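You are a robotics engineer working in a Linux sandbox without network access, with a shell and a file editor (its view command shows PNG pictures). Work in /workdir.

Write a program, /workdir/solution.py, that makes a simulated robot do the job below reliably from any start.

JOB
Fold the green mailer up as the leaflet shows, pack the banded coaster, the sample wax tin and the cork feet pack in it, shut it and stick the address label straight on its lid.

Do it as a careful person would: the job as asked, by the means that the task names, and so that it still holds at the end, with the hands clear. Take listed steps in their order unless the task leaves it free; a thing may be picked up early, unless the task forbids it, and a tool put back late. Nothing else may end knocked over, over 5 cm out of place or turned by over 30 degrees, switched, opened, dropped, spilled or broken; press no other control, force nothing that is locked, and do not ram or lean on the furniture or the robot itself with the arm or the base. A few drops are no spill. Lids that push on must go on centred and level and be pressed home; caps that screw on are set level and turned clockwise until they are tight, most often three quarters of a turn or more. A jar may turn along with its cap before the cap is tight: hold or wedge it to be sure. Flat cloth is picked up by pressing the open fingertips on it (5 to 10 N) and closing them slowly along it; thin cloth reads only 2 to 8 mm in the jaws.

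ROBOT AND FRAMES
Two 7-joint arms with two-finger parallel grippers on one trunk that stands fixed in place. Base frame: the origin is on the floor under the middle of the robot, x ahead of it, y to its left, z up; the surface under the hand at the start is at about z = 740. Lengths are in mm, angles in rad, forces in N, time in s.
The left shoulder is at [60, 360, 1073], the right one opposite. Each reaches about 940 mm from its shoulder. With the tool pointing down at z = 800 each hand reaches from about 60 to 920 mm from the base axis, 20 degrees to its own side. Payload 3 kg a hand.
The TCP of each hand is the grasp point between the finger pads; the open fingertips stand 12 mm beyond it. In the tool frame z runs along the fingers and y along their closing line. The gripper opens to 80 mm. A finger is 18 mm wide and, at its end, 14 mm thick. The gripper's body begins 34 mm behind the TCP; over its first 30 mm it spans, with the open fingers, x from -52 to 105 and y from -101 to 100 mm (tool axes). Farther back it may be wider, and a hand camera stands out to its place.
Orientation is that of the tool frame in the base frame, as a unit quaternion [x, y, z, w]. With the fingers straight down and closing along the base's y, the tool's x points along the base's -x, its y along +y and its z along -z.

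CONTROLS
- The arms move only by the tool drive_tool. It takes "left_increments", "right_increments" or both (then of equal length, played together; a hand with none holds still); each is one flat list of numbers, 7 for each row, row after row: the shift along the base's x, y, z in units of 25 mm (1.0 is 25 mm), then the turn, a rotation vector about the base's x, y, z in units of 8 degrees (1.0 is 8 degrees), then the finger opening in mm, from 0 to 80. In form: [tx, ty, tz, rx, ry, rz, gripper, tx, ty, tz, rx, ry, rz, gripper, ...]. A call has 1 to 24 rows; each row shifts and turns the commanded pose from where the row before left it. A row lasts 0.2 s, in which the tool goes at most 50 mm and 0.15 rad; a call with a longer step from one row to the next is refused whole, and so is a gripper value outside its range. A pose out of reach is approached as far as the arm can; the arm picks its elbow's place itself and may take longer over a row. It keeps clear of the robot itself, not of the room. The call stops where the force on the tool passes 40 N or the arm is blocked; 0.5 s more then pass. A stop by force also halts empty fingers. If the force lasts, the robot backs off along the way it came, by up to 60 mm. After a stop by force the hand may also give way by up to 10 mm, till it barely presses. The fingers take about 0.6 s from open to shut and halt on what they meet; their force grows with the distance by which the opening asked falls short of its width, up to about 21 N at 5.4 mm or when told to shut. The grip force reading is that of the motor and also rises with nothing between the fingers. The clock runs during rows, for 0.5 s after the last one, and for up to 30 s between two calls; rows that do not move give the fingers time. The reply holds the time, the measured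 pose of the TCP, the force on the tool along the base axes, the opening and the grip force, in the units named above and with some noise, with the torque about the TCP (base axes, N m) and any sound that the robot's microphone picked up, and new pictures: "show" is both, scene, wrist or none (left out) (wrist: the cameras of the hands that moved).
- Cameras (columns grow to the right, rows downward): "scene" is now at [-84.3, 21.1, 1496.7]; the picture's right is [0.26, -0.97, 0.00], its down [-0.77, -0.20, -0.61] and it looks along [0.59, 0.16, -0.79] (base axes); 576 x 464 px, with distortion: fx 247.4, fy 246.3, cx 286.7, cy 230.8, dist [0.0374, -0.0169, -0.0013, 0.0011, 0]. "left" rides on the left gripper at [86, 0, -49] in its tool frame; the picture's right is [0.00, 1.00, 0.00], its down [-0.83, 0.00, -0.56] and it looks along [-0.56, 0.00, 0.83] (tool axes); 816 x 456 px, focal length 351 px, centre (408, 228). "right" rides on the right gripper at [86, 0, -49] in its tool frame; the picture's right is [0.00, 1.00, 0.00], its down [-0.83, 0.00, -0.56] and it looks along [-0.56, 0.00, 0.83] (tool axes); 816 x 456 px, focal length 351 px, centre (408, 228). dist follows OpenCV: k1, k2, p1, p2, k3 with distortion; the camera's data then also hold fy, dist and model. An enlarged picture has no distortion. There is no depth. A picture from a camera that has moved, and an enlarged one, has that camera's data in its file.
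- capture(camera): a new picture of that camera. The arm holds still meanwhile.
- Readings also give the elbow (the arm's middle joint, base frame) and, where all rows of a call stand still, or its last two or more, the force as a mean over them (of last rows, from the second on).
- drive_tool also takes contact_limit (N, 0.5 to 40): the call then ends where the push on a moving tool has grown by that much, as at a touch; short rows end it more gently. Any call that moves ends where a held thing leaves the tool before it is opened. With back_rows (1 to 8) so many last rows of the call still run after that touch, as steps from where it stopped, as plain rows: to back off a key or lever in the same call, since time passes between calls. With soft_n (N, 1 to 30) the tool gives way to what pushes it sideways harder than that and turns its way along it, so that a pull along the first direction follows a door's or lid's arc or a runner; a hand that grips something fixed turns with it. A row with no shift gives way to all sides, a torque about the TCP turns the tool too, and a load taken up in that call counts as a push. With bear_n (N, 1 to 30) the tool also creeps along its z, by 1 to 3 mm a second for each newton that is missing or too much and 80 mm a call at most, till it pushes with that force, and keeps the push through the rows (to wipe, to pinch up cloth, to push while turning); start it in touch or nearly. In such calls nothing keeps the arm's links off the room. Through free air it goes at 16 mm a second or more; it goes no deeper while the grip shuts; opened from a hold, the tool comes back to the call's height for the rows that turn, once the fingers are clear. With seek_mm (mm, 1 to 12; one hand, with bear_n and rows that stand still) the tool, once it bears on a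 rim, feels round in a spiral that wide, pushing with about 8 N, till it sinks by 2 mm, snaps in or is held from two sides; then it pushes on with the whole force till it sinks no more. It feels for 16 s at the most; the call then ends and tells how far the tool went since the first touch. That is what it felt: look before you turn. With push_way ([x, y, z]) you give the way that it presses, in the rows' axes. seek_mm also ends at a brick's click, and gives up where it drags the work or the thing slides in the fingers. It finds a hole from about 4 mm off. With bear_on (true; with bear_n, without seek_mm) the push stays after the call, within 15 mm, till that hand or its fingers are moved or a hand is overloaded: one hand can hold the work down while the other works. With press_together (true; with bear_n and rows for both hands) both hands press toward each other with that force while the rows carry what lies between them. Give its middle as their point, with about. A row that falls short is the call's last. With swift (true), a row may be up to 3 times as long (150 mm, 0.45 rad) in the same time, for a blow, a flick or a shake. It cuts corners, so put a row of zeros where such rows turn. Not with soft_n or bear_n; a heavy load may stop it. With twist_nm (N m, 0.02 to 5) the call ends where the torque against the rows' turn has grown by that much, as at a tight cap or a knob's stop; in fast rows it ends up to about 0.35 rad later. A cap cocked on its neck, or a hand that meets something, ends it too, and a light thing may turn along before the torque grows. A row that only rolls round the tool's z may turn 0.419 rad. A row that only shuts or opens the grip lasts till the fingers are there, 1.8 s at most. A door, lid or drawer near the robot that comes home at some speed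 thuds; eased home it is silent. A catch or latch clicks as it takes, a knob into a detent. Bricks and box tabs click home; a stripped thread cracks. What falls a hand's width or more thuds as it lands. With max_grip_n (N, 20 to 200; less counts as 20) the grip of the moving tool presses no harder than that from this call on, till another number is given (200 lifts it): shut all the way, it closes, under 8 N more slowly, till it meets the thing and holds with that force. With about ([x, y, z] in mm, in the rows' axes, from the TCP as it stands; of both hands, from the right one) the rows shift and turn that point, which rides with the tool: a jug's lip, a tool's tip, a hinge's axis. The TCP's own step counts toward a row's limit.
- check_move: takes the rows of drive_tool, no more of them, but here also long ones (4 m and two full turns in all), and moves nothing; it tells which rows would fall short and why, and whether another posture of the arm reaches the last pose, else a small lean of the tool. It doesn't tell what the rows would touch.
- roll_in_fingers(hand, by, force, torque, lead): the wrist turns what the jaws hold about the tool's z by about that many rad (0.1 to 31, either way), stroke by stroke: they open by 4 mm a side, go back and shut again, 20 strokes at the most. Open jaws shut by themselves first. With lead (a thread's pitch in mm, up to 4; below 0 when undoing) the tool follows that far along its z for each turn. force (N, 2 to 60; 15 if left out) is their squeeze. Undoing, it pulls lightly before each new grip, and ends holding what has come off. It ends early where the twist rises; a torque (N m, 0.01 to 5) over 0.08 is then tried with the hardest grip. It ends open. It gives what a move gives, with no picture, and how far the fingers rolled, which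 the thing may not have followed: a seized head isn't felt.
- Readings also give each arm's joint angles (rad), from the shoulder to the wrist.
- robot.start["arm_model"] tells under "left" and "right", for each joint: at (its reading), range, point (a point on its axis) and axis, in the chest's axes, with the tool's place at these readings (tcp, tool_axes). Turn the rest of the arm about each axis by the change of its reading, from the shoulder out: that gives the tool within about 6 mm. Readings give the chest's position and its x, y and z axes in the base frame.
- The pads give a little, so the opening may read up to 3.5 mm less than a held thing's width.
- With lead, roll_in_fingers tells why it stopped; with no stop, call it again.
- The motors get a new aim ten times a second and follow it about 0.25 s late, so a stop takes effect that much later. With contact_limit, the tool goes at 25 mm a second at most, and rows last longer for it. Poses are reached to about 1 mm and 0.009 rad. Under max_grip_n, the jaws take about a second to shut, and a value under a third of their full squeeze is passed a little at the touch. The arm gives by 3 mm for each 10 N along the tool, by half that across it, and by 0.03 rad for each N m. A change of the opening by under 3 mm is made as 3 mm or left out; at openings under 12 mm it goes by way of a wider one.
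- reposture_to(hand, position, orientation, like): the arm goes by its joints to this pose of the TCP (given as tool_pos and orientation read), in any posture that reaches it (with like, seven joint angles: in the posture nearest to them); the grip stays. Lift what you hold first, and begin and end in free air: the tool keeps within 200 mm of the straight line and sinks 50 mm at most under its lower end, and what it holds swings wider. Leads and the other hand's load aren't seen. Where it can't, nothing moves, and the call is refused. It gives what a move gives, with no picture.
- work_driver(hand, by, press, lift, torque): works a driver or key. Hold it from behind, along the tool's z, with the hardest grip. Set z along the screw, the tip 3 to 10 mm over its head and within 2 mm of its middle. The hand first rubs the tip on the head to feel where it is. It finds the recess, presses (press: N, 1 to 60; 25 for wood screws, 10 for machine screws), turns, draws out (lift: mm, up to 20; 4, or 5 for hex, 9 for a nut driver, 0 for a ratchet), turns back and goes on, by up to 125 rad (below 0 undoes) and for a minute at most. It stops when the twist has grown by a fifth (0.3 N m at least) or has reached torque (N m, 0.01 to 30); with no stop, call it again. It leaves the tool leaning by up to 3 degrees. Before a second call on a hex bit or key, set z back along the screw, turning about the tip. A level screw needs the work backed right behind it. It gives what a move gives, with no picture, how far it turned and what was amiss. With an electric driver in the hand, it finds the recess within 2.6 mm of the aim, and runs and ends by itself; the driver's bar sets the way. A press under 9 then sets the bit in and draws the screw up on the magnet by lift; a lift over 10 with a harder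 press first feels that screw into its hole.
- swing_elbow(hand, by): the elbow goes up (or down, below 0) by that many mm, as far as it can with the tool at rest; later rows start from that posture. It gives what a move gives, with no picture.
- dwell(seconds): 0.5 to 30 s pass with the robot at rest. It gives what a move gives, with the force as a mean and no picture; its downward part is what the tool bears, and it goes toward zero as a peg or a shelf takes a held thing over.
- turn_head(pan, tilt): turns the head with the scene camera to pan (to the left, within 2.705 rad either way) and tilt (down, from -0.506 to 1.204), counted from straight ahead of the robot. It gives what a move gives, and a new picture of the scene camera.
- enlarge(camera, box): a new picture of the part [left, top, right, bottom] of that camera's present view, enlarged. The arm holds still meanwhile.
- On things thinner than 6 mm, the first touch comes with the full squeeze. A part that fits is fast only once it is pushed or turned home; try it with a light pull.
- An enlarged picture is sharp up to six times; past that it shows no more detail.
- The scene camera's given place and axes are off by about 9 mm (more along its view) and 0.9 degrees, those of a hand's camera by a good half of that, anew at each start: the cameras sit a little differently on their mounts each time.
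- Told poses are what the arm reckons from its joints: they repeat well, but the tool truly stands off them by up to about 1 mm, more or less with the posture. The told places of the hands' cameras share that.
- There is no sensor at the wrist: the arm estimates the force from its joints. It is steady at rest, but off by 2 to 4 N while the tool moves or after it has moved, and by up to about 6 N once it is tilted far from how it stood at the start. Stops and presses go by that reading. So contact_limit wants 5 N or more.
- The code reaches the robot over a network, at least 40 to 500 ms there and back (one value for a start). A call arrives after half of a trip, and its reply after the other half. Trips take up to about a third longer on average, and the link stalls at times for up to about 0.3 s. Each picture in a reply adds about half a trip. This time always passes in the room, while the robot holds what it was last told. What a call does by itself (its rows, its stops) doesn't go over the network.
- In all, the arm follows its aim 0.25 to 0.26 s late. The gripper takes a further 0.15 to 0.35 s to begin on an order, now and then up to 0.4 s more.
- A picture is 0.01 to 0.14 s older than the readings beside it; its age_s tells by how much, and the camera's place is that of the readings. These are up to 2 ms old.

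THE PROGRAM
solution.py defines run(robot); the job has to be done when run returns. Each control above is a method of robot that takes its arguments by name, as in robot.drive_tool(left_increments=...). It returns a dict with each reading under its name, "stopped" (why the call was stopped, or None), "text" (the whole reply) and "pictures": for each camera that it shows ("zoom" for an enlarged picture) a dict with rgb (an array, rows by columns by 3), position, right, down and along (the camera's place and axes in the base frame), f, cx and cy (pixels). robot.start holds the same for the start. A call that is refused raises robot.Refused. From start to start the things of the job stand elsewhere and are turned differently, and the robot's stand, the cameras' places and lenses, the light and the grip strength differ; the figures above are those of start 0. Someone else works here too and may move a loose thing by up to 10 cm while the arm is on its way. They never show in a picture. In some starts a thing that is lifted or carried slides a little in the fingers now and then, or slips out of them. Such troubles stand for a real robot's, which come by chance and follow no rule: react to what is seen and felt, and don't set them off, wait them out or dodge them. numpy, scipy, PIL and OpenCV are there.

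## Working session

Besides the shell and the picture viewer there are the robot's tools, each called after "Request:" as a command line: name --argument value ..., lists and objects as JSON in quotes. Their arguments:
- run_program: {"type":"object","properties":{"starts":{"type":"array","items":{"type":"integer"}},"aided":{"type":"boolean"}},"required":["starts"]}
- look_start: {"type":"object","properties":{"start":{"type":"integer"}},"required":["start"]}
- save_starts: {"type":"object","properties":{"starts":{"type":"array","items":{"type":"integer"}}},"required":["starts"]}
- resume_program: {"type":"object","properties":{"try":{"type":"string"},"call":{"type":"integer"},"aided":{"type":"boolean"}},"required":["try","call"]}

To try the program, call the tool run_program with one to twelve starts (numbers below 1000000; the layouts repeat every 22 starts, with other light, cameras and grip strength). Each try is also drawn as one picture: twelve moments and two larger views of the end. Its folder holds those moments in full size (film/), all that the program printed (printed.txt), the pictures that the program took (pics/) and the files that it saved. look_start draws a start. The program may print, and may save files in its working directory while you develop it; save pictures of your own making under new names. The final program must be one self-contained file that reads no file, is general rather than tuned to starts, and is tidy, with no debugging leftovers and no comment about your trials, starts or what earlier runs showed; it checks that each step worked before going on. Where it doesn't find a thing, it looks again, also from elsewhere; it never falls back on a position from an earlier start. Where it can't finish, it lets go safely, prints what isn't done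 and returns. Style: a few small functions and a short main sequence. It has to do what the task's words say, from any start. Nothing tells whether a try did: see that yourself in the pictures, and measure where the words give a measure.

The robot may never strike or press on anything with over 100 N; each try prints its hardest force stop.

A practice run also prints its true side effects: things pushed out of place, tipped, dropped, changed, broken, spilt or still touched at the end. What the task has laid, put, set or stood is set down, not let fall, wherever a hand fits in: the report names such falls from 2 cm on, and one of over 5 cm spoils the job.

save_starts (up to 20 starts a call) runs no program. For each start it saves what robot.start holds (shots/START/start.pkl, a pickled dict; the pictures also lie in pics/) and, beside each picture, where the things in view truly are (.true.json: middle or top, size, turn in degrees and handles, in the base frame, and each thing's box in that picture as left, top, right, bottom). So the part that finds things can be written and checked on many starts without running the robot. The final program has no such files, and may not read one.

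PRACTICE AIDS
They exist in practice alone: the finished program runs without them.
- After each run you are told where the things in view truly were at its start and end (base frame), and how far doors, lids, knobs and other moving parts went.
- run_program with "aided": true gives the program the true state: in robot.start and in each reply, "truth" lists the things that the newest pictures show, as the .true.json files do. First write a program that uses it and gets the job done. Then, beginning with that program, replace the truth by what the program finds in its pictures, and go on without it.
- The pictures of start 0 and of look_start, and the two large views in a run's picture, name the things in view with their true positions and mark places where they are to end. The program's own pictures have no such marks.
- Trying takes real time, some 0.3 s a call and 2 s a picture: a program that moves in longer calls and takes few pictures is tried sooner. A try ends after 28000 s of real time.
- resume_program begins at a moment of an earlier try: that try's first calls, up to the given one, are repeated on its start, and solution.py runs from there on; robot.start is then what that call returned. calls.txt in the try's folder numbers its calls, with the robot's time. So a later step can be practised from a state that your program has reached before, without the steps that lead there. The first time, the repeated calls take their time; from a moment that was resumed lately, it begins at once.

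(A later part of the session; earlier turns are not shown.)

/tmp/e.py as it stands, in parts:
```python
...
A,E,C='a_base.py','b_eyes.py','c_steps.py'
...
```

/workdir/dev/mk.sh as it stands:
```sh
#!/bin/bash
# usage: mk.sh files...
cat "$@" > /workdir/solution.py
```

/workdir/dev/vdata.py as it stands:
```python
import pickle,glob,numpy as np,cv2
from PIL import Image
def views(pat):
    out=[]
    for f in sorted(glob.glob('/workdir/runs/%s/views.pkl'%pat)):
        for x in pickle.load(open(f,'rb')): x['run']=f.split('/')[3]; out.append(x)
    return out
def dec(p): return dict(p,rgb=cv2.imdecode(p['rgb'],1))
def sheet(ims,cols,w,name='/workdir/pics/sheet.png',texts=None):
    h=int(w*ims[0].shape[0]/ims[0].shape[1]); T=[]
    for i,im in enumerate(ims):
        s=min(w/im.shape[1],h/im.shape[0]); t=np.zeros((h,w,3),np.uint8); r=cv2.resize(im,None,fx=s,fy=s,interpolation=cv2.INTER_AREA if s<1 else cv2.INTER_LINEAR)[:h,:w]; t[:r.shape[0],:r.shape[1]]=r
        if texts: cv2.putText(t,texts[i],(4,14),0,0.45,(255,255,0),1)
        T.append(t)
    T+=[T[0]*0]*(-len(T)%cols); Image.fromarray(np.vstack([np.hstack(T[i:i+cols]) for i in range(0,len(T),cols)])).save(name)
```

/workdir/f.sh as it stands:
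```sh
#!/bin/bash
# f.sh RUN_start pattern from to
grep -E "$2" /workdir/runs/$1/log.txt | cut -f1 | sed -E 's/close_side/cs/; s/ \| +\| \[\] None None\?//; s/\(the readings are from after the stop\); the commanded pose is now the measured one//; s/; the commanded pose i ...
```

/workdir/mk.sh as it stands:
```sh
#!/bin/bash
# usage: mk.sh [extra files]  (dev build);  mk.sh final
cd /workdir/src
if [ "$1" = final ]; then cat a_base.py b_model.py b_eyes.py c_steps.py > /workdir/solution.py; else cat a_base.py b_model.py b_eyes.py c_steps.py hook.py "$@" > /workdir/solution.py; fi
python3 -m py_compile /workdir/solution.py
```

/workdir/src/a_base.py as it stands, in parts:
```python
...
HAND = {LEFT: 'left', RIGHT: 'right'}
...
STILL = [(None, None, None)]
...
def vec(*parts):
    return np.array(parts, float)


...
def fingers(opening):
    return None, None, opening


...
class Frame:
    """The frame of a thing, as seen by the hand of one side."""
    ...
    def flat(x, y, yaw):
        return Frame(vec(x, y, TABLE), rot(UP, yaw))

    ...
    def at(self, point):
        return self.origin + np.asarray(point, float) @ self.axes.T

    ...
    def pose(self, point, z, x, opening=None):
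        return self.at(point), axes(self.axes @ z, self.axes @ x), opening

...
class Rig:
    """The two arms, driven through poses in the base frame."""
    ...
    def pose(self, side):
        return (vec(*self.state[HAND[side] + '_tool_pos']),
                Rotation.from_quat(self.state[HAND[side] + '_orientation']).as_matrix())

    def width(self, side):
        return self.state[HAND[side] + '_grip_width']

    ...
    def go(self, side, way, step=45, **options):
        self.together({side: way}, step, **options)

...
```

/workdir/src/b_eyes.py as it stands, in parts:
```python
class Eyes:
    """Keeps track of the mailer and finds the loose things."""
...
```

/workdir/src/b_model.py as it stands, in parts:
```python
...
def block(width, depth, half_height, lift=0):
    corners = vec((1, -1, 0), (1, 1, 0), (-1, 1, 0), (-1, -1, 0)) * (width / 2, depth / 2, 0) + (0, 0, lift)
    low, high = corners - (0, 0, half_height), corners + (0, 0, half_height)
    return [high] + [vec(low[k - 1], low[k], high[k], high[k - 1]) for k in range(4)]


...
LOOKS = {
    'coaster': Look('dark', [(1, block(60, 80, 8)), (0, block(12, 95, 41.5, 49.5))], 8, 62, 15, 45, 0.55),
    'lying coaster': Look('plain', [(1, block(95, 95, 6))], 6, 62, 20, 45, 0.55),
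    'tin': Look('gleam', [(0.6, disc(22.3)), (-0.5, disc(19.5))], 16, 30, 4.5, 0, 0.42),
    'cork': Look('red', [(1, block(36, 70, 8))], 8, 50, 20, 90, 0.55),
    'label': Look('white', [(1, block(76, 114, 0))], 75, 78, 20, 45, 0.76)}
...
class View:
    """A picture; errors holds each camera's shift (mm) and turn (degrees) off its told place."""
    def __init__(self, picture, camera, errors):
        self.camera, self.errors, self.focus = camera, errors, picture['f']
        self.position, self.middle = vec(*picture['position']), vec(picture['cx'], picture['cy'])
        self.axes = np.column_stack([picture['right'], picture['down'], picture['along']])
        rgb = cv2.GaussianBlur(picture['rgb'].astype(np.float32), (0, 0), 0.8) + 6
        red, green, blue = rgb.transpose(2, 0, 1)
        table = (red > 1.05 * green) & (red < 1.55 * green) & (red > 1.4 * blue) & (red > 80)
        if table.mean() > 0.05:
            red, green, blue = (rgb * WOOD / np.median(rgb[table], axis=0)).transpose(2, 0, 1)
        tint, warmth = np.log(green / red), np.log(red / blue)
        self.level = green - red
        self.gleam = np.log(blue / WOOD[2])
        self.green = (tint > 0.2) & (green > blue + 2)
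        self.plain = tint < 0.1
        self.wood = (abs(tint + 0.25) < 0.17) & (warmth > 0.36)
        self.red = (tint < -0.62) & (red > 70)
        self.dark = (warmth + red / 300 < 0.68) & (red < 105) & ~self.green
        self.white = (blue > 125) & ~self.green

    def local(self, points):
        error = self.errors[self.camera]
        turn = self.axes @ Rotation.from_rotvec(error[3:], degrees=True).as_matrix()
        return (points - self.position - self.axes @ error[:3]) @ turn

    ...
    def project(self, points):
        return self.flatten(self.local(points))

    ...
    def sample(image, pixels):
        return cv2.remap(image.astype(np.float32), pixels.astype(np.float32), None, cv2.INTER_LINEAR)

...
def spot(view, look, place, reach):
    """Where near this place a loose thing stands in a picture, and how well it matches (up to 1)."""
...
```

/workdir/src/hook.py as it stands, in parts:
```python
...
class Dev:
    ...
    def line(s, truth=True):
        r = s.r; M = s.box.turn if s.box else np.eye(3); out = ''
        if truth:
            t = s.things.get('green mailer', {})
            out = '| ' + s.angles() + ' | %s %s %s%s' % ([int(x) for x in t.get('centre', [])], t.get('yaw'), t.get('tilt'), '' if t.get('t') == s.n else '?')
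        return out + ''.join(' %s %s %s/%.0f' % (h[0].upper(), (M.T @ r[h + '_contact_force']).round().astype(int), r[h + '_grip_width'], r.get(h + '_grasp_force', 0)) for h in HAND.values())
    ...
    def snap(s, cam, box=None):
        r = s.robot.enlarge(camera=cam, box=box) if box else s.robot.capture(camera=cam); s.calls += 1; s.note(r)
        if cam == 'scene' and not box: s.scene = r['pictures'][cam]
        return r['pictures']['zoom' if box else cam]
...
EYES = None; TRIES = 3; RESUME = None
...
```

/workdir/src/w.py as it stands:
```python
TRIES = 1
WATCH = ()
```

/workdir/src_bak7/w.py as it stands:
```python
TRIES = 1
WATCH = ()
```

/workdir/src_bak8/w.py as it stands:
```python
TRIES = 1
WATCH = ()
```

```bash
cd /workdir; ./f.sh 148_start182 '^@|^~|^#|SNAG' 104 128 150; echo; ./f.sh 152_start240 '^@|^~|^#|SNAG' 125 150 150; for r in 149 150; do cut -f1 runs/${r}_start182/log.txt | cut -c1-130 | head -30; done
```

```text
#104 NOTE fold_ears/hold_front:5 ['stopped in row 1 (right hand): FORCE at 40 N ']
#104 fold_ears/hold_front:5 L [ 1 -1  0] 0.0 R [-2  0  0] 2.3 
~107 fold_ears/hold_front:5  L [ 1 -1  0] 0.0 R [-2  0  0] 2.3 
@107 fold_ears locate at [433.05, -6.75, -93.93] mis 343 FW=78 BW=63  
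~110 fold_ears/tip_up:2  L [ 1 -1  0] 0.0 R [ 0  1 -1] 2.3 
~111 fold_ears/crease_ears:14  L [1 0 0] 0.0 R [-1  0  0] 2.4 
~112 fold_ears/crease_ears:14  L [ 0 -1  0] 0.0 R [0 0 0] 2.4 
~113 fold_ears/crease_ears:15  L [-1  0  1] 0.0 R [ 0  0 -3] 2.3 
~115 fold_ears/crease_ears:15  L [ 0 -1 -1] 0.0 R [ 0  1 -2] 2.3 
~116 fold_ears/crease_ears:16  L [ 0 -1 -1] 0.0 R [ 0  1 -2] 2.3 
~117 fold_ears/crease_ears:17  L [ 1 -2 -1] 0.0 R [ 2  2 -1] 2.3 
~119 fold_ears/crease_ears:17  L [ 0 -1 -1] 0.0 R [0 3 0] 2.3 
~120 fold_ears:4  L [ 1 -1 -1] 0.0 R [0 2 0] 2.3 
~121 fold_ears/leave_front:3  L [ 0  0 -1] 0.0 R [2 3 2] 2.3 
~122 fold_ears/leave_front:4  L [ 0  0 -1] 0.0 R [2 2 2] 35.5 
~123 fold_ears/leave_front:4  L [ 0 -1 -1] 0.0 R [ 0  2 -1] 35.6 
~124 fold_ears/leave_front:5  L [0 0 0] 0.0 R [-1  1 -2] 35.6 
~125 fold_ears/leave_front:6  L [0 0 1] 0.0 R [2 1 0] 35.6 
~126 fold_ears/leave_front:6  L [0 0 0] 0.0 R [0 1 0] 35.6 
@126 fold_ears locate at [450.67, -3.0, -100.64] mis 4966 FW=65 BW=64 L=60 LOW=96 LLW=-16 RBE=24  
SNAG 128 the mailer does not look as it should L [0 0 0] 0.0 R [0 1 0] 35.6

~125 fold_ears/hold_front:2  L [1 2 0] 50.1/0 R [1 1 2] 35.5/0 
@125 fold_ears/hold_front locate at [499.75, 92.6, -89.55] mis 0 FW=66 BW=63  
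~128 fold_ears/hold_front:4  L [2 2 2] 50.1/0 R [1 0 1] 35.5/0 
~129 fold_ears/hold_front:5  L [-1  1  6] 2.7/19 R [1 1 1] 35.5/0 
@129 fold_ears locate at [501.87, 92.94, -89.4] mis 0 FW=76 BW=63  
~132 fold_ears/tip_up:2  L [0 1 4] 2.9/20 R [1 0 0] 35.5/0 
~133 fold_ears/crease_ears:14  L [ 0 -1  5] 2.9/20 R [2 1 2] 35.5/0 
~134 fold_ears/crease_ears:14  L [ 0 -1  7] 2.9/20 R [1 0 2] 0.0/25 
~135 fold_ears/crease_ears:15  L [0 1 6] 2.9/19 R [4 2 1] 0.0/25 
~137 fold_ears/crease_ears:15  L [0 1 6] 2.9/19 R [1 0 0] 0.0/25 
~138 fold_ears/crease_ears:16  L [-1  0  7] 2.9/19 R [2 1 3] 0.0/25 
~139 fold_ears/crease_ears:17  L [0 1 6] 2.9/19 R [ 3 -1  2] 0.0/25 
~141 fold_ears/crease_ears:17  L [0 1 6] 2.9/20 R [0 0 0] 0.0/25 
~142 fold_ears:4  L [0 1 5] 2.9/20 R [1 2 0] 0.0/25 
#143 NOTE fold_ears/leave_front:3 ['stopped in row 5 (left hand): FORCE at 40 N ']
#143 fold_ears/leave_front:3 L [2 2 1] 2.9/20 R [0 1 1] 0.0/25 
SNAG 146  in row 5 (left hand): FORCE at 40 N  L [2 2 1] 2.9/20 R [0 1 1] 0.0/25
~148 let_go:10  L [1 2 0] 16.8/0 R [1 1 1] 0.0/25 
~149 let_go:11  L [-1  0 -2] 16.8/0 R [0 0 1] 0.0/25 
~150 let_go:13  L [2 1 0] 16.8/0 R [1 0 1] 0.0/25 
| BW=58.4 FW=86.8 LBE=88.9 LFE=87.5 RIW=9.2 RWT=10.2 | [432, -20, 804] -94.0 22 L [ 1 -1 -1] 0.0 R [0 2 0] 2.3
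#3 leave_front:3 | BW=59.2 FW=78.4 LBE=88.4 LFE=87 | [432, -7, 742] -94.0 0 L [ 1 -1 -1] 0.0 R [0 1 4] 2.3 
#6 leave_front/free_front:1 | BW=60.4 FW=79.4 LBE=88.4 LFE=87 | [446, -7, 743] -94.0 1 L [ 1 -1 -1] 0.0 R [0 2 1] 35.6 
#9 leave_front/free_front:2 | BW=60.5 FW=71 LBE=88.4 LFE=87 | [441, -7, 753] -94.0 10 L [ 1 -1 -1] 0.0 R [-1  0 -1] 35.6 
#12 leave_front/free_front:2 | BW=60.5 FW=63.9 LBE=88.4 LFE=87 | [429, -6, 765] -94.0 21 L [ 1 -1  0] 0.0 R [-1 -1 -2] 35.6 
#15 leave_front/free_front:2 | BW=62 FW=64 LBE=88.4 LFE=87 | [405, -5, 777] -94.0 33 L [ 1 -1 -1] 0.0 R [-1  3  1] 35.6 
#18 leave_front/free_front:2 | BW=62 FW=63.5 LBE=88.4 LFE=87 | [380, -4, 789] -94.0 46 L [ 1 -1  0] 0.0 R [-2  1  1] 35.6 
~21 leave_front:5  L [1 1 0] 0.0 R [-2  1  1] 35.6 
#22 leave_front:6 | BW=61.4 FW=59.3 LBE=88.3 LFE=86.9 | [349, 0, 798] -103.0 61 L [2 0 0] 0.0 R [ 2  1 -1] 35.6 
~25 leave_front:6  L [ 1 -1  0] 0.0 R [0 1 0] 35.6 
|  | [349, 0, 798] -103.0 61 L [ 1 -1  0] 0.0 R [0 1 0] 35.6
END t=260 calls=26
#2 leave_front:3 | BW=59.3 FW=78.5 LBE=88.4 LFE=87 | [432, -7, 742] -94.0 0 L [ 0 -1 -1] 0.0 R [-1  0  3] 2.3 
#5 leave_front/free_front:2 | BW=60.6 FW=78.5 LBE=88.4 LFE=87 | [447, -7, 743] -94.0 2 L [ 0 -1 -1] 0.0 R [0 1 1] 35.6 
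#8 leave_front/free_front:3 | BW=60.7 FW=70.9 LBE=88.4 LFE=87 | [441, -7, 752] -94.0 9 L [ 0 -1 -1] 0.0 R [-1  2  0] 35.8 
#11 leave_front/free_front:4 | BW=60.9 FW=79 LBE=88.4 LFE=87 | [447, -8, 743] -94.0 1 L [ 0 -1 -1] 0.0 R [-2 -1  2] 35.6 
#14 leave_front/free_front:5 | BW=61 FW=80.1 LBE=88.4 LFE=87 | [448, -8, 742] -94.0 0 L [ 0 -1 -1] 0.0 R [ 3 -2 12] 35.8 
#17 leave_front/free_front:6 | BW=61.2 FW=70.8 LBE=88.4 LFE=87 | [441, -7, 753] -94.0 10 L [ 0 -1 -1] 0.0 R [0 1 0] 35.6 
END t=252 calls=19
```

```bash
cd /workdir; ./f.sh 152_start240 '^@|^~|^#|SNAG' 148 165 170; sed -n 118,124p runs/148_start182/calls.txt; tail -1 runs/148_start182/calls.txt; tail -1 runs/152_start240/calls.txt
cat > src/t.py <<'E'
def main(robot):
    global EYES
    rig = Rig(robot); EYES = e = Eyes(rig); e.box = box = Frame.flat(440, 0, -90)
    side = min(HAND, key=lambda s: rig.pose(s)[0][2])
    def look(name):
        DEV.snap('scene'); print(name, DEV.line(), rig.pose(side)[0]); DEV.zs += 1
        Image.fromarray(DEV.snap(HAND[side])['rgb']).save('h%02d.png' % DEV.zs)
    look('open')
    p, t = rig.pose(side); w = round(rig.width(side))
    for k in range(3):
        rig.go(side, [fingers(0)] + STILL, jolts=1); look('shut')
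        rig.go(side, [fingers(w)] + STILL); look('open again')
    rig.go(side, [(p - 15 * t[:, 2], None, None)], 5); look('up15')
E
./mk.sh w.py t.py
```

```text
~148 let_go:10  L [1 2 0] 16.8/0 R [1 1 1] 0.0/25 
~149 let_go:11  L [-1  0 -2] 16.8/0 R [0 0 1] 0.0/25 
~150 let_go:13  L [2 1 0] 16.8/0 R [1 0 1] 0.0/25 
~151 let_go:13  L [1 0 0] 16.8/0 R [1 2 1] 0.0/25 
@151  locate at [535.67, 124.39, -82.37] mis 7440 FW=76 BW=64 L=68 LFE=8 RBE=80 ROW=76  
~153 let_go:13  L [1 0 0] 16.8/0 R [1 1 0] 0.0/25 
~154 let_go:13  L [1 0 0] 16.8/0 R [1 1 1] 0.0/25 
@154  locate at [534.69, 122.16, -81.77] mis 6716 FW=76 BW=64 L=68 TF=-4 LFE=8 LBE=96 LLW=-12 RBE=80 ROW=76 RIW=4 RLW=-16  
~156 let_go:13  L [1 0 0] 16.8/0 R [1 1 1] 0.0/25 
~157 let_go:13  L [1 0 0] 16.8/0 R [1 2 1] 0.0/25 
@157  locate at [534.69, 122.16, -81.77] mis 6639 FW=76 BW=64 L=68 TF=-4 LFE=8 LBE=96 LWT=-4 LLW=-12 RBE=80 ROW=76 RIW=4 RLW=-12  
~159 let_go:13  L [1 0 0] 16.8/0 R [1 1 1] 0.0/25 
~160 let_go:13  L [1 0 0] 16.8/0 R [1 1 1] 0.0/25 
@160  locate at [534.69, 122.16, -81.77] mis 6640 FW=76 BW=64 L=68 TF=-4 LFE=8 LBE=96 LWT=-4 LLW=-12 RBE=80 ROW=76 RIW=4 RLW=-12  
~162 let_go:13  L [1 0 0] 16.8/0 R [1 1 1] 0.0/25 
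~163 let_go:13  L [1 0 0] 16.8/0 R [1 1 1] 0.0/25 
118 235.2 s dwell
119 237.4 s drive_tool
120 238.6 s drive_tool
121 240.6 s drive_tool
122 242.8 s drive_tool
123 244.4 s drive_tool
124 247.8 s reposture_to
140 381.0 s reposture_to
163 436.9 s reposture_to
```

Request:
resume_program --try "148_start182" --call 122 --aided true

```text
start 182: the program ran to its end; ended at 258 s after 24 calls; force stops 0; side effects: none; picture: runs/156_start182/film.png
truly, at the start (base frame, mm): green mailer middle [411.0, 77.0, 741.0], turned -110.0 degrees; banded coaster middle [440.0, 392.0, 791.0], turned 0.0 degrees; green mailer inside top [414.0, 76.0, 743.0], turned -110.0 degrees; sample wax tin middle [311.0, 281.0, 748.0], turned 62.0 degrees; cork feet pack middle [729.0, 258.0, 748.0], turned -16.0 degrees; address label middle [445.0, -345.0, 815.0], turned -95.0 degrees; coaster stand middle [440.0, 392.0, 748.0], turned -77.0 degrees; green mailer left inner wall middle [483.0, 275.0, 741.0], turned to 0.0 degrees (shut 90.0, open 0.0); green mailer right lid wing middle [553.0, -99.0, 741.0], turned to 0.0 degrees (shut 90.0, open 0.0); green mailer left wall top middle [470.0, 241.0, 741.0], turned to 0.0 degrees (shut 90.0, open 0.0); green mailer tuck flap middle [679.0, -21.0, 741.0], turned to -0.0 degrees (shut 90.0, open 0.0); green mailer lid middle [592.0, 11.0, 741.0], turned to -0.0 degrees (shut 90.0, open 0.0); green mailer left outer wall middle [458.0, 206.0, 741.0], turned to 0.0 degrees (shut 90.0, open 0.0); green mailer right back ear middle [457.0, -77.0, 741.0], turned to 0.0 degrees (shut 90.0, open 0.0); mailer leaflet middle [665.0, -352.0, 873.0], turned -87.0 degrees; green mailer left front ear middle [364.0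, 231.0, 741.0], turned to -0.0 degrees (shut 90.0, open 0.0)
truly, at the end (base frame, mm): green mailer middle [437.0, -7.0, 741.0], turned -94.0 degrees; banded coaster middle [440.0, 392.0, 791.0], turned 0.0 degrees; green mailer inside top [441.0, -8.0, 743.0], turned -94.0 degrees; sample wax tin middle [311.0, 281.0, 748.0], turned 62.0 degrees; cork feet pack middle [729.0, 258.0, 748.0], turned -16.0 degrees; address label middle [445.0, -345.0, 815.0], turned -95.0 degrees; green mailer front wall middle [361.0, -2.0, 772.0], turned to 67.9 degrees (shut 90.0, open 0.0); green mailer right front ear middle [352.0, -130.0, 771.0], turned to -0.0 degrees (shut 90.0, open 0.0); green mailer right outer wall middle [427.0, -144.0, 742.0], turned to 0.0 degrees (shut 90.0, open 0.0); green mailer right wall top middle [425.0, -181.0, 742.0], turned to 1.0 degrees (shut 90.0, open 0.0); green mailer left front ear middle [395.0, 97.0, 782.0], turned to 87.0 degrees (shut 90.0, open 0.0); green mailer right back ear middle [507.0, -141.0, 770.0], turned to 0.5 degrees (shut 90.0, open 0.0); green mailer right inner wall middle [422.0, -217.0, 743.0], turned to 1.1 degrees (shut 90.0, open 0.0); green mailer back wall middle [517.0, -13.0, 771.0], turned to 61.0 degrees (shut 90.0, open 0.0); green mailer left back ear middle [499.0, 89.0, 784.0], turned to 88.3 degrees (shut 90.0, open 0.0); green mailer right lid wing middle [556.0, -133.0, 855.0], turned to 0.2 degrees (shut 90.0, open 0.0)
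truly, parts that move: green mailer left inner wall turns from 90 (shut) to 0 (open) degrees: 0 at the start, 0 to 0 on the way, 0 at the end; green mailer right lid wing turns from 90 (shut) to 0 (open) degrees: 0 at the start, 0 to 0.2 on the way, 0.2 at the end; green mailer left wall top turns from 90 (shut) to 0 (open) degrees: 0 at the start, 0 to 0 on the way, 0 at the end; green mailer tuck flap turns from 90 (shut) to 0 (open) degrees: -0 at the start, -0 to -0 on the way, -0 at the end; green mailer lid turns from 90 (shut) to 0 (open) degrees: -0 at the start, -0.4 to -0 on the way, -0.4 at the end; green mailer left outer wall turns from 90 (shut) to 0 (open) degrees: 0 at the start, 0 to 0.2 on the way, 0.1 at the end; green mailer right back ear turns from 90 (shut) to 0 (open) degrees: 0 at the start, 0 to 0.5 on the way, 0.5 at the end; green mailer left front ear turns from 90 (shut) to 0 (open) degrees: -0 at the start, -0 to 87.5 on the way, 87 at the end
```

```bash
cd /workdir; cut -f1 runs/156_start182/log.txt | grep -v '^~' | cut -c1-220; cd dev; python3 - <<'E'
from vdata import *
d='/workdir/runs/156_start182/'
ims=[np.array(Image.open(d+'h%02d.png'%k).convert('RGB')) for k in range(1,9)]
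sheet(ims,4,400)
E
```

```text
open | BW=60.5 FW=78.1 LBE=88.4 LFE=87 | [448, -8, 744] -94.0 2 L [ 0  0 -1] 0.0/26 R [ 2 -2  2] 35.5/0 [355.4 -65.1 792.3]
shut | BW=60.8 FW=77.4 LBE=88.4 LFE=87 | [434, -7, 742] -94.0 0 L [ 0  0 -1] 0.0/27 R [ 2 -2  2] 2.4/39 [355.4 -65.3 791.8]
open again | BW=61.8 FW=67.9 LBE=88.4 LFE=87 | [451, -8, 741] -94.0 0 L [ 0  0 -1] 0.0/27 R [ 2 -2  2] 36.4/0 [355.4 -65.2 791.8]
shut | BW=61.5 FW=75.6 LBE=88.3 LFE=87 | [439, -7, 742] -94.0 0 L [0 0 0] 0.0/26 R [ 4 -3 10] 2.8/40 [356.6 -64.5 795.6]
open again | BW=61.6 FW=67.9 LBE=88.3 LFE=87 | [438, -7, 741] -94.0 0 L [ 0 -1  0] 0.0/27 R [ 1 -1  0] 35.8/0 [356.7 -64.7 795.8]
shut | BW=61 FW=76.9 LBE=88.3 LFE=87 | [437, -7, 742] -94.0 0 L [ 0 -1  0] 0.0/27 R [ 0 -1  0] 2.8/39 [356.7 -64.7 795.9]
open again | BW=61 FW=67.9 LBE=88.3 LFE=87 | [437, -7, 741] -94.0 0 L [ 0 -1 -1] 0.0/27 R [ 1 -1  0] 35.8/0 [356.7 -64.8 795.9]
up15 | BW=61 FW=67.9 LBE=88.3 LFE=87 | [437, -7, 741] -94.0 0 L [0 0 0] 0.0/27 R [1 0 0] 35.8/0 [350.2 -65.3 802.5]
END t=258 calls=24
```

View /workdir/pics/sheet.png

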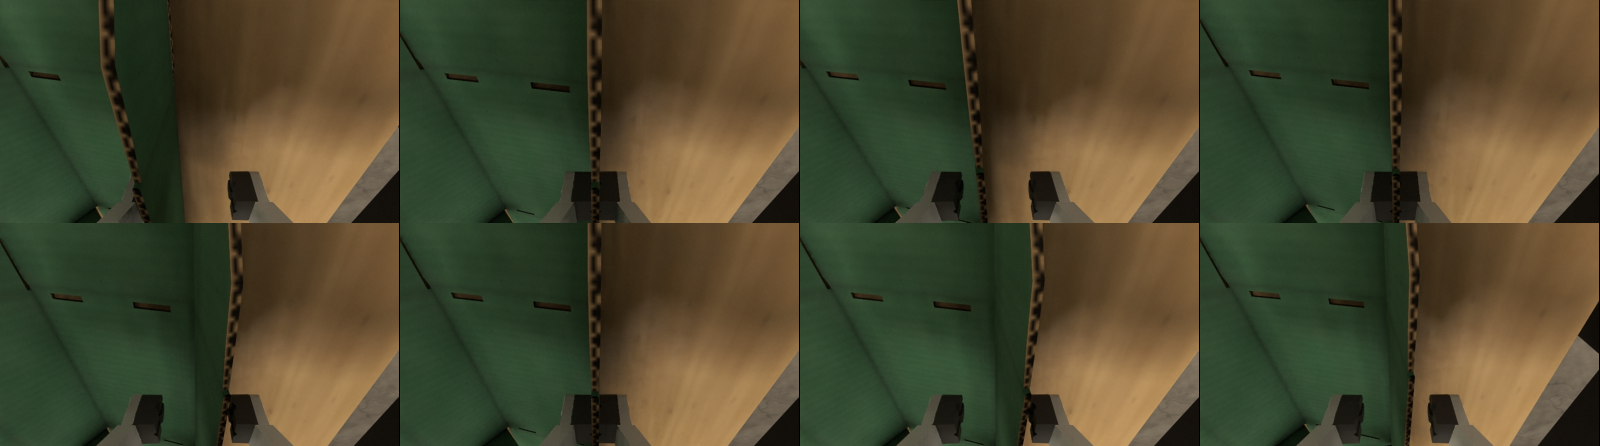

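```bash
cd /workdir; cp -r src src_bak9; cat dev/x1.py | head -20; cat > dev/y1.py <<'E'
from vdata import *
import sys
src=''.join(open('/workdir/src/%s.py'%f).read() for f in ('a_base','b_model','b_eyes','c_steps')); exec(src)
ims=[];tx=[]
for x in views('15[234]_*'):
    if x['fn']=='find' and x['args'][0]=='coaster' and x['call']<60:
        err={k:vec(*v) for k,v in x['before']['errors'].items()}
        c,p=x['pics'][0]; v=View(dec(p),c,err); look=LOOKS['coaster']._replace(front=x['before']['table'][0]+10)
        pl,sc=spot(v,look,Frame.flat(540,330,-90),380)
        px=v.project(pl.at((0,0,35))).astype(int); a=dec(p)['rgb']; m=np.dstack([v.dark*255]*3).astype(np.uint8)
        cr=lambda im: cv2.getRectSubPix(im,(130,130),(float(px[0]),float(px[1])))
        ims.append(np.hstack([cr(a),cr(m)])); tx.append('%s %.2f'%(x['run'][-3:],sc))
sheet(ims,6,260,texts=tx)
E
cd dev; time python3 y1.py
```

```text
"""offline survey test on the saved pictures; argv: run pattern, extra error scale"""
import sys,glob,json,os,re,numpy as np
from PIL import Image
exec(''.join(open('/workdir/src/'+f).read() for f in ('a_base.py','b_model.py','b_eyes.py')))
np.set_printoptions(precision=1,suppress=True,linewidth=200)
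def load(f): return dict(json.load(open(f[:-4]+'.json')),rgb=np.array(Image.open(f).convert('RGB')))
extra=float(sys.argv[2]); rnd=np.random.default_rng(1)
for d in sorted(glob.glob('/workdir/runs/'+sys.argv[1])):
    fs=sorted(glob.glob(d+'/pics/*.png'))[4:14]; P=[load(f) for f in fs]
    sh,tu=rnd.normal(size=3)*(5,5,10)*extra,rnd.normal(size=3)*0.52*extra
    for p in (P[0],P[9]):
        A=np.column_stack([p['right'],p['down'],p['along']]); p['position']=p['position']+A@sh; A=A@Rotation.from_rotvec(tu,degrees=True).as_matrix(); p['right'],p['down'],p['along']=A.T
    e=Eyes.__new__(Eyes); e.errors={}; e.forget()
    V=[View(p,re.search(r'_(\w+)\.png',f[-14:])[1].replace('zoom','scene'),e.errors) for p,f in zip(P,fs)]
    box,score=e.seek(V[0],Frame.flat(480,40,-90),220,45); e.box=told=fit_mailer(V[:1],box,e.angles)[0]
    e.calibrate(V[:9])
    old=[l for l in open(d+'/log.txt') if l.startswith('STEP 1 ')]; ob=eval(old[0].split('\t')[1])['box'] if old else [497,-46,-65]
    print(d[-12:],'%.2f'%score,'told',told.origin[:2]-e.box.origin[:2],'vs old',np.r_[e.box.origin[:2],e.box.yaw]-ob,e.errors['scene'],'mis %.0f'%V[9].misfit(mailer_faces(e.box,e.angles)),'hands',[int(v.misfit(mailer_faces(e.box,e.angles))) for v in V[1:9:4]],flush=True)
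real	0m16.930s
user	0m14.196s
sys	0m2.399s
```

View /workdir/pics/sheet.png

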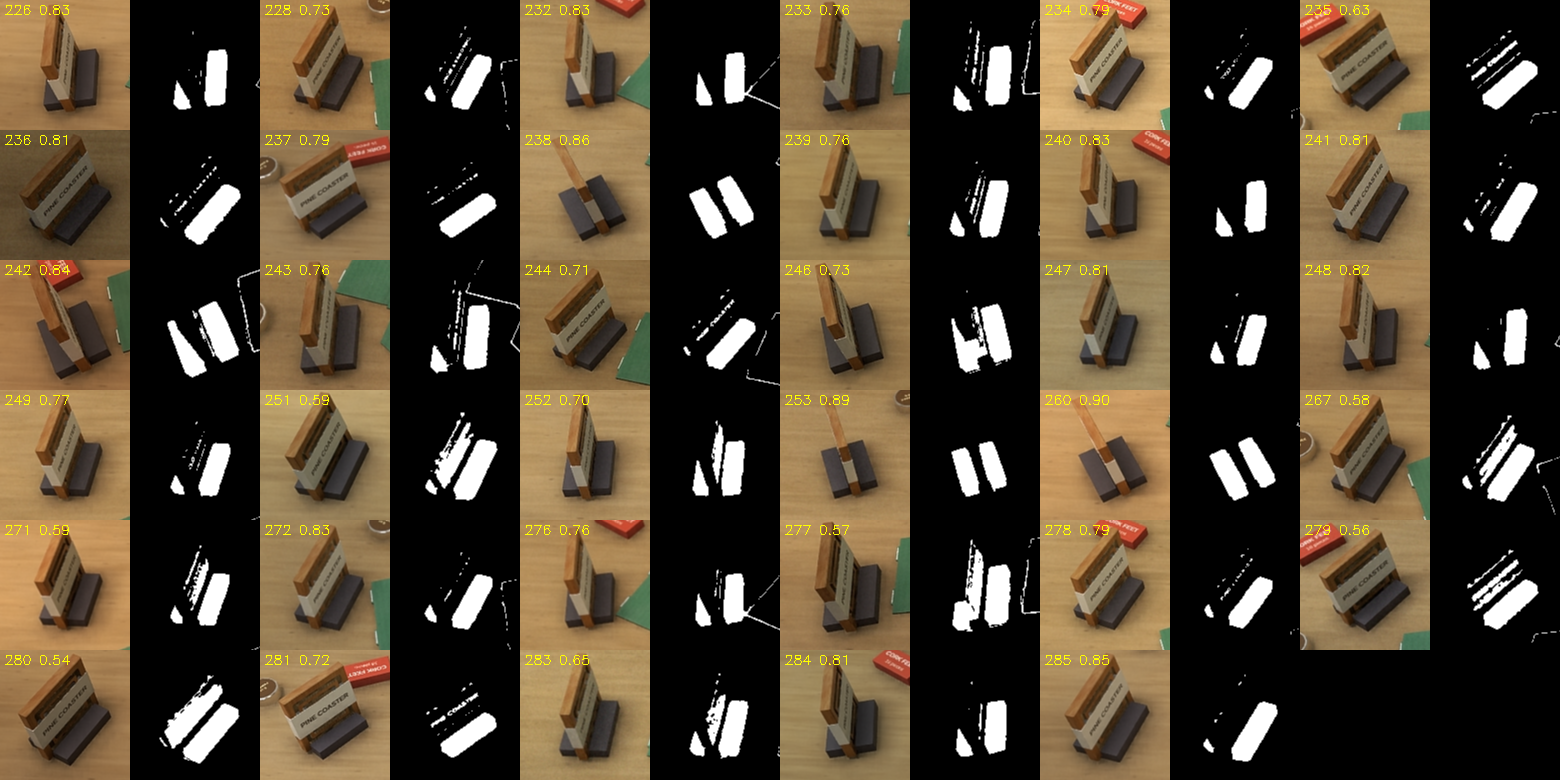

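```bash
cd /workdir/dev; cat > y2.py <<'E'
from vdata import *
import sys
src=''.join(open('/workdir/src/%s.py'%f).read() for f in ('a_base','b_model','b_eyes','c_steps')).replace("self.level = green - red","self.level = green - red; self.w=warmth; self.r=red; self.t=tint"); exec(src)
np.set_printoptions(precision=2,suppress=True,linewidth=200)
S=[];B=[]
for x in views('15[234]_*')+views('148_*'):
    if x['fn'] in('find','refine') and x['args'][0]=='coaster' and (x['call']<60 or x['fn']=='refine'):
        err={k:vec(*v) for k,v in x['before']['errors'].items()}
        c,p=x['pics'][0]; v=View(dec(p),c,err); look=LOOKS['coaster']._replace(front=x['before']['table'][0]+10)
        if x['fn']=='find': pl,sc=spot(v,look,Frame.flat(540,330,-90),380)
        else: pl,sc=spot(v,look._replace(swing=18),Frame.flat(*x['args'][1]),20)
        e=pl.local(v.position); s=np.sign(e[0])
        st=np.dstack(np.meshgrid(s*vec(14,18,22,26),np.arange(-32,33,4),16)); bd=np.stack(np.meshgrid(s*6,np.arange(-40,41,4),vec(42,46,50,54,58)),-1)[:,0]
        q=lambda P:[np.percentile(v.sample(im,v.project(pl.at(P))),(20,80)) for im in (v.w,v.r)]
        a,b=q(st),q(bd); print(x['run'][-3:],x['fn'],'%.2f'%sc,'stand w',a[0],'r',a[1].round(),'| band w',b[0],'r',b[1].round(),'side %.0f'%e[0])
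E
python3 y2.py | sort -k2,2 -k3,3 | awk '{c[$2]++; if (c[$2]<=26 || c[$2]%3==0) print}'
```

```text
280 find 0.54 stand w [0.04 0.05] r [54. 65.] | band w [0.24 0.31] r [ 80. 100.] side 473
279 find 0.56 stand w [0.04 0.06] r [51. 61.] | band w [0.26 0.31] r [ 90. 110.] side 652
277 find 0.57 stand w [0.07 0.1 ] r [49. 59.] | band w [0.24 0.28] r [ 86. 101.] side 290
267 find 0.58 stand w [0.05 0.07] r [52. 64.] | band w [0.2  0.24] r [ 89. 107.] side 396
251 find 0.59 stand w [0.06 0.07] r [51. 62.] | band w [0.29 0.34] r [ 88. 105.] side 445
271 find 0.59 stand w [0.09 0.1 ] r [48. 60.] | band w [0.36 0.4 ] r [85. 98.] side 387
235 find 0.63 stand w [0.06 0.08] r [54. 64.] | band w [0.26 0.3 ] r [101. 122.] side 652
283 find 0.65 stand w [0.07 0.09] r [49. 61.] | band w [0.33 0.38] r [ 88. 101.] side 278
t16 find 0.69 stand w [0.07 0.08] r [55. 65.] | band w [0.23 0.27] r [103. 121.] side 480
252 find 0.70 stand w [0.07 0.09] r [49. 61.] | band w [0.31 0.35] r [88. 98.] side 209
t15 find 0.70 stand w [0.07 0.09] r [56. 66.] | band w [0.27 0.34] r [ 98. 130.] side 662
244 find 0.71 stand w [0.06 0.09] r [54. 64.] | band w [0.21 0.27] r [103. 135.] side 569
281 find 0.72 stand w [0.07 0.08] r [57. 66.] | band w [0.25 0.29] r [109. 136.] side 698
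228 find 0.73 stand w [0.07 0.1 ] r [54. 64.] | band w [0.24 0.29] r [106. 126.] side 391
246 find 0.73 stand w [0.07 0.1 ] r [50. 63.] | band w [0.32 0.38] r [ 95. 105.] side 135
184 find 0.75 stand w [0.07 0.09] r [52. 64.] | band w [0.26 0.3 ] r [105. 124.] side 397
233 find 0.76 stand w [0.08 0.11] r [50. 59.] | band w [0.25 0.29] r [101. 120.] side 290
239 find 0.76 stand w [0.06 0.07] r [50. 63.] | band w [0.28 0.34] r [100. 113.] side 277
243 find 0.76 stand w [0.08 0.1 ] r [54. 65.] | band w [0.26 0.31] r [ 99. 114.] side 234
276 find 0.76 stand w [0.08 0.11] r [51. 62.] | band w [0.28 0.33] r [108. 123.] side 251
t17 find 0.76 stand w [0.07 0.08] r [58. 67.] | band w [0.23 0.27] r [113. 138.] side 707
249 find 0.77 stand w [0.08 0.1 ] r [50. 62.] | band w [0.3  0.34] r [101. 123.] side 375
t13 find 0.77 stand w [0.07 0.09] r [50. 58.] | band w [0.23 0.27] r [ 95. 114.] side 293
t14 find 0.78 stand w [0.08 0.09] r [53. 64.] | band w [0.29 0.33] r [110. 129.] side 484
t20 find 0.78 stand w [0.08 0.09] r [49. 61.] | band w [0.37 0.43] r [ 93. 111.] side 267
234 find 0.79 stand w [0.08 0.1 ] r [54. 64.] | band w [0.28 0.32] r [107. 132.] side 484
237 find 0.79 stand w [0.06 0.08] r [57. 66.] | band w [0.24 0.27] r [125. 148.] side 698
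236 find 0.81 stand w [0.04 0.07] r [55. 65.] | band w [0.21 0.27] r [114. 145.] side 477
284 find 0.81 stand w [0.07 0.08] r [47. 59.] | band w [0.35 0.38] r [ 97. 114.] side 280
226 find 0.83 stand w [0.09 0.11] r [52. 65.] | band w [0.3  0.36] r [109. 128.] side 266
272 find 0.83 stand w [0.07 0.08] r [56. 66.] | band w [0.26 0.29] r [117. 141.] side 391
t19 find 0.85 stand w [0.07 0.09] r [51. 63.] | band w [0.31 0.37] r [104. 126.] side 270
253 find 0.89 stand w [0.05 0.07] r [69. 75.] | band w [0.31 0.62] r [ 95. 155.] side -5
t15 refine -0.00 stand w [0.1  0.26] r [55. 87.] | band w [0.1  0.27] r [48. 83.] side 82
t15 refine 0.00 stand w [0.1  0.24] r [56. 86.] | band w [0.1  0.27] r [47. 85.] side 82
t15 refine 0.00 stand w [0.1  0.26] r [57. 87.] | band w [0.11 0.27] r [47. 84.] side 82
t15 refine 0.00 stand w [0.1  0.27] r [57. 88.] | band w [0.1  0.27] r [49. 87.] side 82
t20 refine 0.86 stand w [0.07 0.1 ] r [50. 59.] | band w [0.89 1.03] r [75. 99.] side -1
277 refine 0.88 stand w [0.05 0.1 ] r [51. 61.] | band w [0.89 1.03] r [71. 92.] side -0
243 refine 0.89 stand w [0.08 0.1 ] r [61. 72.] | band w [0.38 1.35] r [ 97. 145.] side 0
284 refine 0.90 stand w [0.07 0.13] r [41. 51.] | band w [0.56 0.8 ] r [ 91. 105.] side 3
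242 refine 0.91 stand w [0.08 0.1 ] r [57. 64.] | band w [0.35 1.33] r [ 94. 141.] side 0
278 refine 0.91 stand w [0.07 0.1 ] r [57. 64.] | band w [0.81 0.92] r [110. 131.] side -3
232 refine 0.92 stand w [0.06 0.09] r [54. 62.] | band w [0.42 0.8 ] r [106. 123.] side -6
236 refine 0.92 stand w [0.08 0.1 ] r [51. 55.] | band w [0.53 0.84] r [ 99. 116.] side -3
239 refine 0.92 stand w [0.07 0.1 ] r [54. 63.] | band w [0.7  0.85] r [102. 121.] side -3
246 refine 0.92 stand w [0.09 0.16] r [37. 49.] | band w [0.8  0.91] r [81. 95.] side 2
244 refine 0.93 stand w [0.07 0.1 ] r [57. 63.] | band w [0.86 0.96] r [112. 128.] side -2
237 refine 0.94 stand w [0.1  0.15] r [45. 52.] | band w [0.56 0.8 ] r [111. 128.] side 4
247 refine 0.94 stand w [0.06 0.09] r [56. 65.] | band w [0.79 0.87] r [ 96. 116.] side -3
251 refine 0.94 stand w [0.09 0.17] r [35. 49.] | band w [0.77 0.9 ] r [ 83. 112.] side 2
253 refine 0.94 stand w [0.06 0.09] r [52. 62.] | band w [0.9 1. ] r [ 91. 106.] side -0
t17 refine 0.94 stand w [0.1  0.14] r [45. 52.] | band w [0.61 0.82] r [120. 132.] side 4
267 refine 0.95 stand w [0.06 0.1 ] r [42. 51.] | band w [0.76 0.84] r [107. 123.] side 0
272 refine 0.95 stand w [0.08 0.13] r [54. 62.] | band w [0.77 0.84] r [123. 139.] side 2
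t13 refine 0.95 stand w [0.1  0.16] r [39. 47.] | band w [0.79 0.88] r [ 86. 101.] side 0
t14 refine 0.95 stand w [0.08 0.1 ] r [56. 64.] | band w [0.31 0.4 ] r [130. 140.] side -6
228 refine 0.96 stand w [0.07 0.12] r [48. 59.] | band w [0.79 0.88] r [113. 132.] side 1
234 refine 0.96 stand w [0.08 0.1 ] r [57. 65.] | band w [0.86 0.96] r [117. 129.] side -1
260 refine 0.96 stand w [0.1  0.17] r [44. 51.] | band w [0.82 0.91] r [103. 114.] side 1
t12 refine 0.96 stand w [0.06 0.1 ] r [53. 63.] | band w [0.86 0.96] r [106. 115.] side -1
184 refine 0.97 stand w [0.09 0.13] r [48. 55.] | band w [0.82 0.9 ] r [116. 133.] side 1
248 refine 0.97 stand w [0.05 0.09] r [50. 60.] | band w [0.86 0.95] r [ 93. 105.] side -2
283 refine 0.97 stand w [0.08 0.11] r [53. 65.] | band w [0.87 0.99] r [ 92. 115.] side -0
252 refine 0.98 stand w [0.07 0.12] r [40. 52.] | band w [0.81 0.89] r [102. 127.] side 0
```

```bash
cd /workdir/dev; grep -n "dark" ../src/[abc]_*.py | cut -c1-140; cat > y3.py <<'E'
from vdata import *
import sys
np.set_printoptions(precision=2,suppress=True,linewidth=200)
X=[x for x in views('15[234]_*')+views('148_*') if x['fn'] in('find','refine') and x['args'][0]=='coaster']
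ref={}
for th in sys.argv[1:]:
    exec(''.join(open('/workdir/src/%s.py'%f).read() for f in ('a_base','b_model','b_eyes','c_steps')).replace("red / 300 < 0.68","red / 300 < "+th))
    F=[];R=[];D=[];O=[]
    for x in X:
        err={k:vec(*v) for k,v in x['before']['errors'].items()}
        c,p=x['pics'][0]; v=View(dec(p),c,err); look=LOOKS['coaster']._replace(front=x['before']['table'][0]+10)
        if x['fn']=='find':
            if x['call']<60 and x['run'][-3:] not in ('280',): continue
            pl,sc=spot(v,look,Frame.flat(540,330,-90),380); F.append(sc)
            for (c,p),y in zip(x['pics'][1:3],(0,-330)): O.append(spot(View(dec(p),c,err),look,Frame.flat(540,y,-90),380)[1])
        else: pl,sc=spot(v,look._replace(swing=18),Frame.flat(*x['args'][1]),20); R.append(sc)
        k=(x['run'],x['call']); now=np.r_[pl.origin[:2],pl.yaw]; D.append(now-ref.setdefault(k,now))
    print(th,'find',np.sort(F)[:10],'refine',np.sort(R)[:10],'other',np.sort(O)[::-1][:5],'shift',np.sort(abs(np.array(D)),0)[-4:].round(1).tolist())
E
python3 y3.py 0.68 0.55 0.48 0.42
```

```text
../src/b_model.py:71:    'coaster': Look('dark', [(1, block(60, 80, 8)), (0, block(12, 95, 41.5, 49.5))], 8, 62, 15, 45, 0.55),
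../src/b_model.py:156:        self.dark = (warmth + red / 300 < 0.68) & (red < 105) & ~self.green
0.68 find [0.54 0.54 0.54 0.54 0.54 0.54 0.63 0.64 0.66 0.71] refine [ 0.    0.    0.   -0.    0.86  0.88  0.89  0.9   0.91  0.91] other [0.59 0.58 0.58 0.58 0.58] shift [[0.0, 0.0, 0.0], [0.0, 0.0, 0.0], [0.0, 0.0, 0.0], [0.0, 0.0, 0.0]]
0.55 find [0.64 0.65 0.66 0.66 0.66 0.67 0.67 0.67 0.67 0.67] refine [ 0.    0.   -0.   -0.    0.84  0.86  0.87  0.89  0.89  0.89] other [0.66 0.65 0.65 0.64 0.63] shift [[2.9, 1.5, 2.5], [3.1, 1.8, 2.5], [3.2, 2.3, 2.5], [4.4, 2.3, 3.0]]
0.48 find [0.53 0.53 0.54 0.55 0.56 0.57 0.57 0.58 0.58 0.59] refine [-0.   -0.   -0.   -0.    0.79  0.84  0.86  0.86  0.87  0.87] other [0.59 0.59 0.59 0.59 0.59] shift [[5.3, 6.4, 2.5], [5.4, 6.5, 2.5], [5.9, 6.6, 4.0], [8.0, 6.6, 9.5]]
0.42 find [0.48 0.49 0.49 0.49 0.49 0.51 0.51 0.51 0.51 0.51] refine [-0.    0.   -0.   -0.    0.74  0.75  0.84  0.84  0.84  0.84] other [0.57 0.56 0.56 0.56 0.56] shift [[8.0, 7.7, 3.0], [8.1, 7.7, 3.5], [8.1, 7.9, 3.5], [8.7, 7.9, 5.0]]
```

```bash
cd /workdir/dev; cat > y3.py <<'E'
from vdata import *
import sys
np.set_printoptions(precision=2,suppress=True,linewidth=200)
X=[x for x in views('15[234]_*')+views('148_*') if x['fn'] in('find','refine') and x['args'][0]=='coaster']
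T=[x for x in views('15[234]_*') if x['fn']=='find' and x['args'][0]=='label'][::2]
ref={}
for cfg in sys.argv[1:]:
    s=''.join(open('/workdir/src/%s.py'%f).read() for f in ('a_base','b_model','b_eyes','c_steps'))
    if cfg!='old':
        a,b,sh,h=cfg.split(',')
        s=s.replace("(warmth + red / 300 < 0.68) & (red < 105) & ~self.green","np.interp(warmth + red / 300, (%s, %s), (1, 0)) * ~self.green"%(a,b))
        s=s.replace("(0, block(12, 95, 41.5, 49.5))]","(0, block(12, 95, 41.5, 49.5)), (%s, block(12, 95, %s, 49.5)), (0, block(12, 95, (41.5-%s)/2, 91-(41.5-%s)/2))]"%(sh,h,h,h))
    exec(s)
    F=[];R=[];D=[];O=[];E=[]
    for x in X:
        err={k:vec(*v) for k,v in x['before']['errors'].items()}
        c,p=x['pics'][0]; v=View(dec(p),c,err); look=LOOKS['coaster']._replace(front=x['before']['table'][0]+10)
        if x['fn']=='find':
            if x['call']<60: continue
            pl,sc=spot(v,look,Frame.flat(540,330,-90),380); F.append(sc); last=pl
            if x['call']==278:
              for (c,p),y in zip(x['pics'][2:3],(-330,)): O.append(spot(View(dec(p),c,err),look,Frame.flat(540,y,-90),380)[1])
        else:
            pl,sc=spot(v,look._replace(swing=18),Frame.flat(*x['args'][1]),20)
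            if sc<0.2: continue
            R.append(sc); k=(x['run'],x['call']); now=np.r_[pl.origin[:2],pl.yaw]; D.append(now-ref.setdefault(k,now)); E.append(now-np.r_[last.origin[:2],last.yaw])
    for x in T:
        err={k:vec(*v) for k,v in x['before']['errors'].items()}; c,p=x['pics'][0]
        O.append(spot(View(dec(p),c,err),look._replace(front=x['before']['table'][0]+10),Frame.flat(540,-330,-90),380)[1])
    print(cfg,'find',np.sort(F)[:12:2],'refine',np.sort(R)[:5],'other',np.sort(O)[::-1][:4],'refine shift',np.sort(abs(np.array(D)),0)[-2:].round(1).tolist(),'find-refine',np.sort(abs(np.array(E)),0)[[-20,-3,-2]].round(1).tolist(),flush=True)
E
(python3 y3.py old 0.4,0.9,0.4,18 0.5,0.9,0.6,18 > /tmp/a.txt &) ; python3 y3.py old 0.4,0.8,0.3,18 0.5,1.0,0.6,18; sleep 3; cat /tmp/a.txt
```

```text
old find [0.54 0.54 0.54 0.64 0.71 0.71] refine [0.86 0.88 0.89 0.9  0.91] other [0.58 0.54 0.53 0.52] refine shift [[0.0, 0.0, 0.0], [0.0, 0.0, 0.0]] find-refine [[1.1, 0.7, 1.0], [3.1, 2.2, 2.5], [3.5, 3.6, 2.5]]
0.4,0.8,0.3,18 find [0.7  0.73 0.74 0.75 0.75 0.76] refine [0.87 0.89 0.91 0.92 0.92] other [0.54 0.5  0.49 0.48] refine shift [[0.6, 0.4, 0.5], [0.7, 0.4, 1.0]] find-refine [[0.6, 0.9, 0.5], [1.8, 2.7, 2.0], [2.3, 3.5, 2.0]]
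0.5,1.0,0.6,18 find [0.76 0.78 0.78 0.78 0.79 0.79] refine [0.86 0.88 0.89 0.9  0.9 ] other [0.54 0.54 0.54 0.52] refine shift [[0.9, 0.7, 0.5], [0.9, 0.9, 1.0]] find-refine [[0.6, 1.2, 0.5], [2.3, 2.4, 2.0], [2.6, 3.5, 2.0]]
old find [0.54 0.54 0.54 0.64 0.71 0.71] refine [0.86 0.88 0.89 0.9  0.91] other [0.58 0.54 0.53 0.52] refine shift [[0.0, 0.0, 0.0], [0.0, 0.0, 0.0]] find-refine [[1.1, 0.7, 1.0], [3.1, 2.2, 2.5], [3.5, 3.6, 2.5]]
0.4,0.9,0.4,18 find [0.76 0.78 0.79 0.79 0.79 0.79] refine [0.88 0.89 0.91 0.92 0.92] other [0.53 0.52 0.52 0.49] refine shift [[0.7, 0.6, 0.5], [0.9, 0.7, 1.0]] find-refine [[0.6, 1.1, 1.0], [1.7, 2.5, 2.0], [2.1, 3.5, 2.0]]
0.5,0.9,0.6,18 find [0.76 0.79 0.79 0.79 0.8  0.8 ] refine [0.87 0.87 0.91 0.92 0.92] other [0.54 0.53 0.53 0.52] refine shift [[0.7, 0.7, 0.5], [0.9, 0.9, 1.0]] find-refine [[0.6, 1.0, 0.5], [1.9, 2.5, 2.0], [2.1, 3.3, 2.0]]
```

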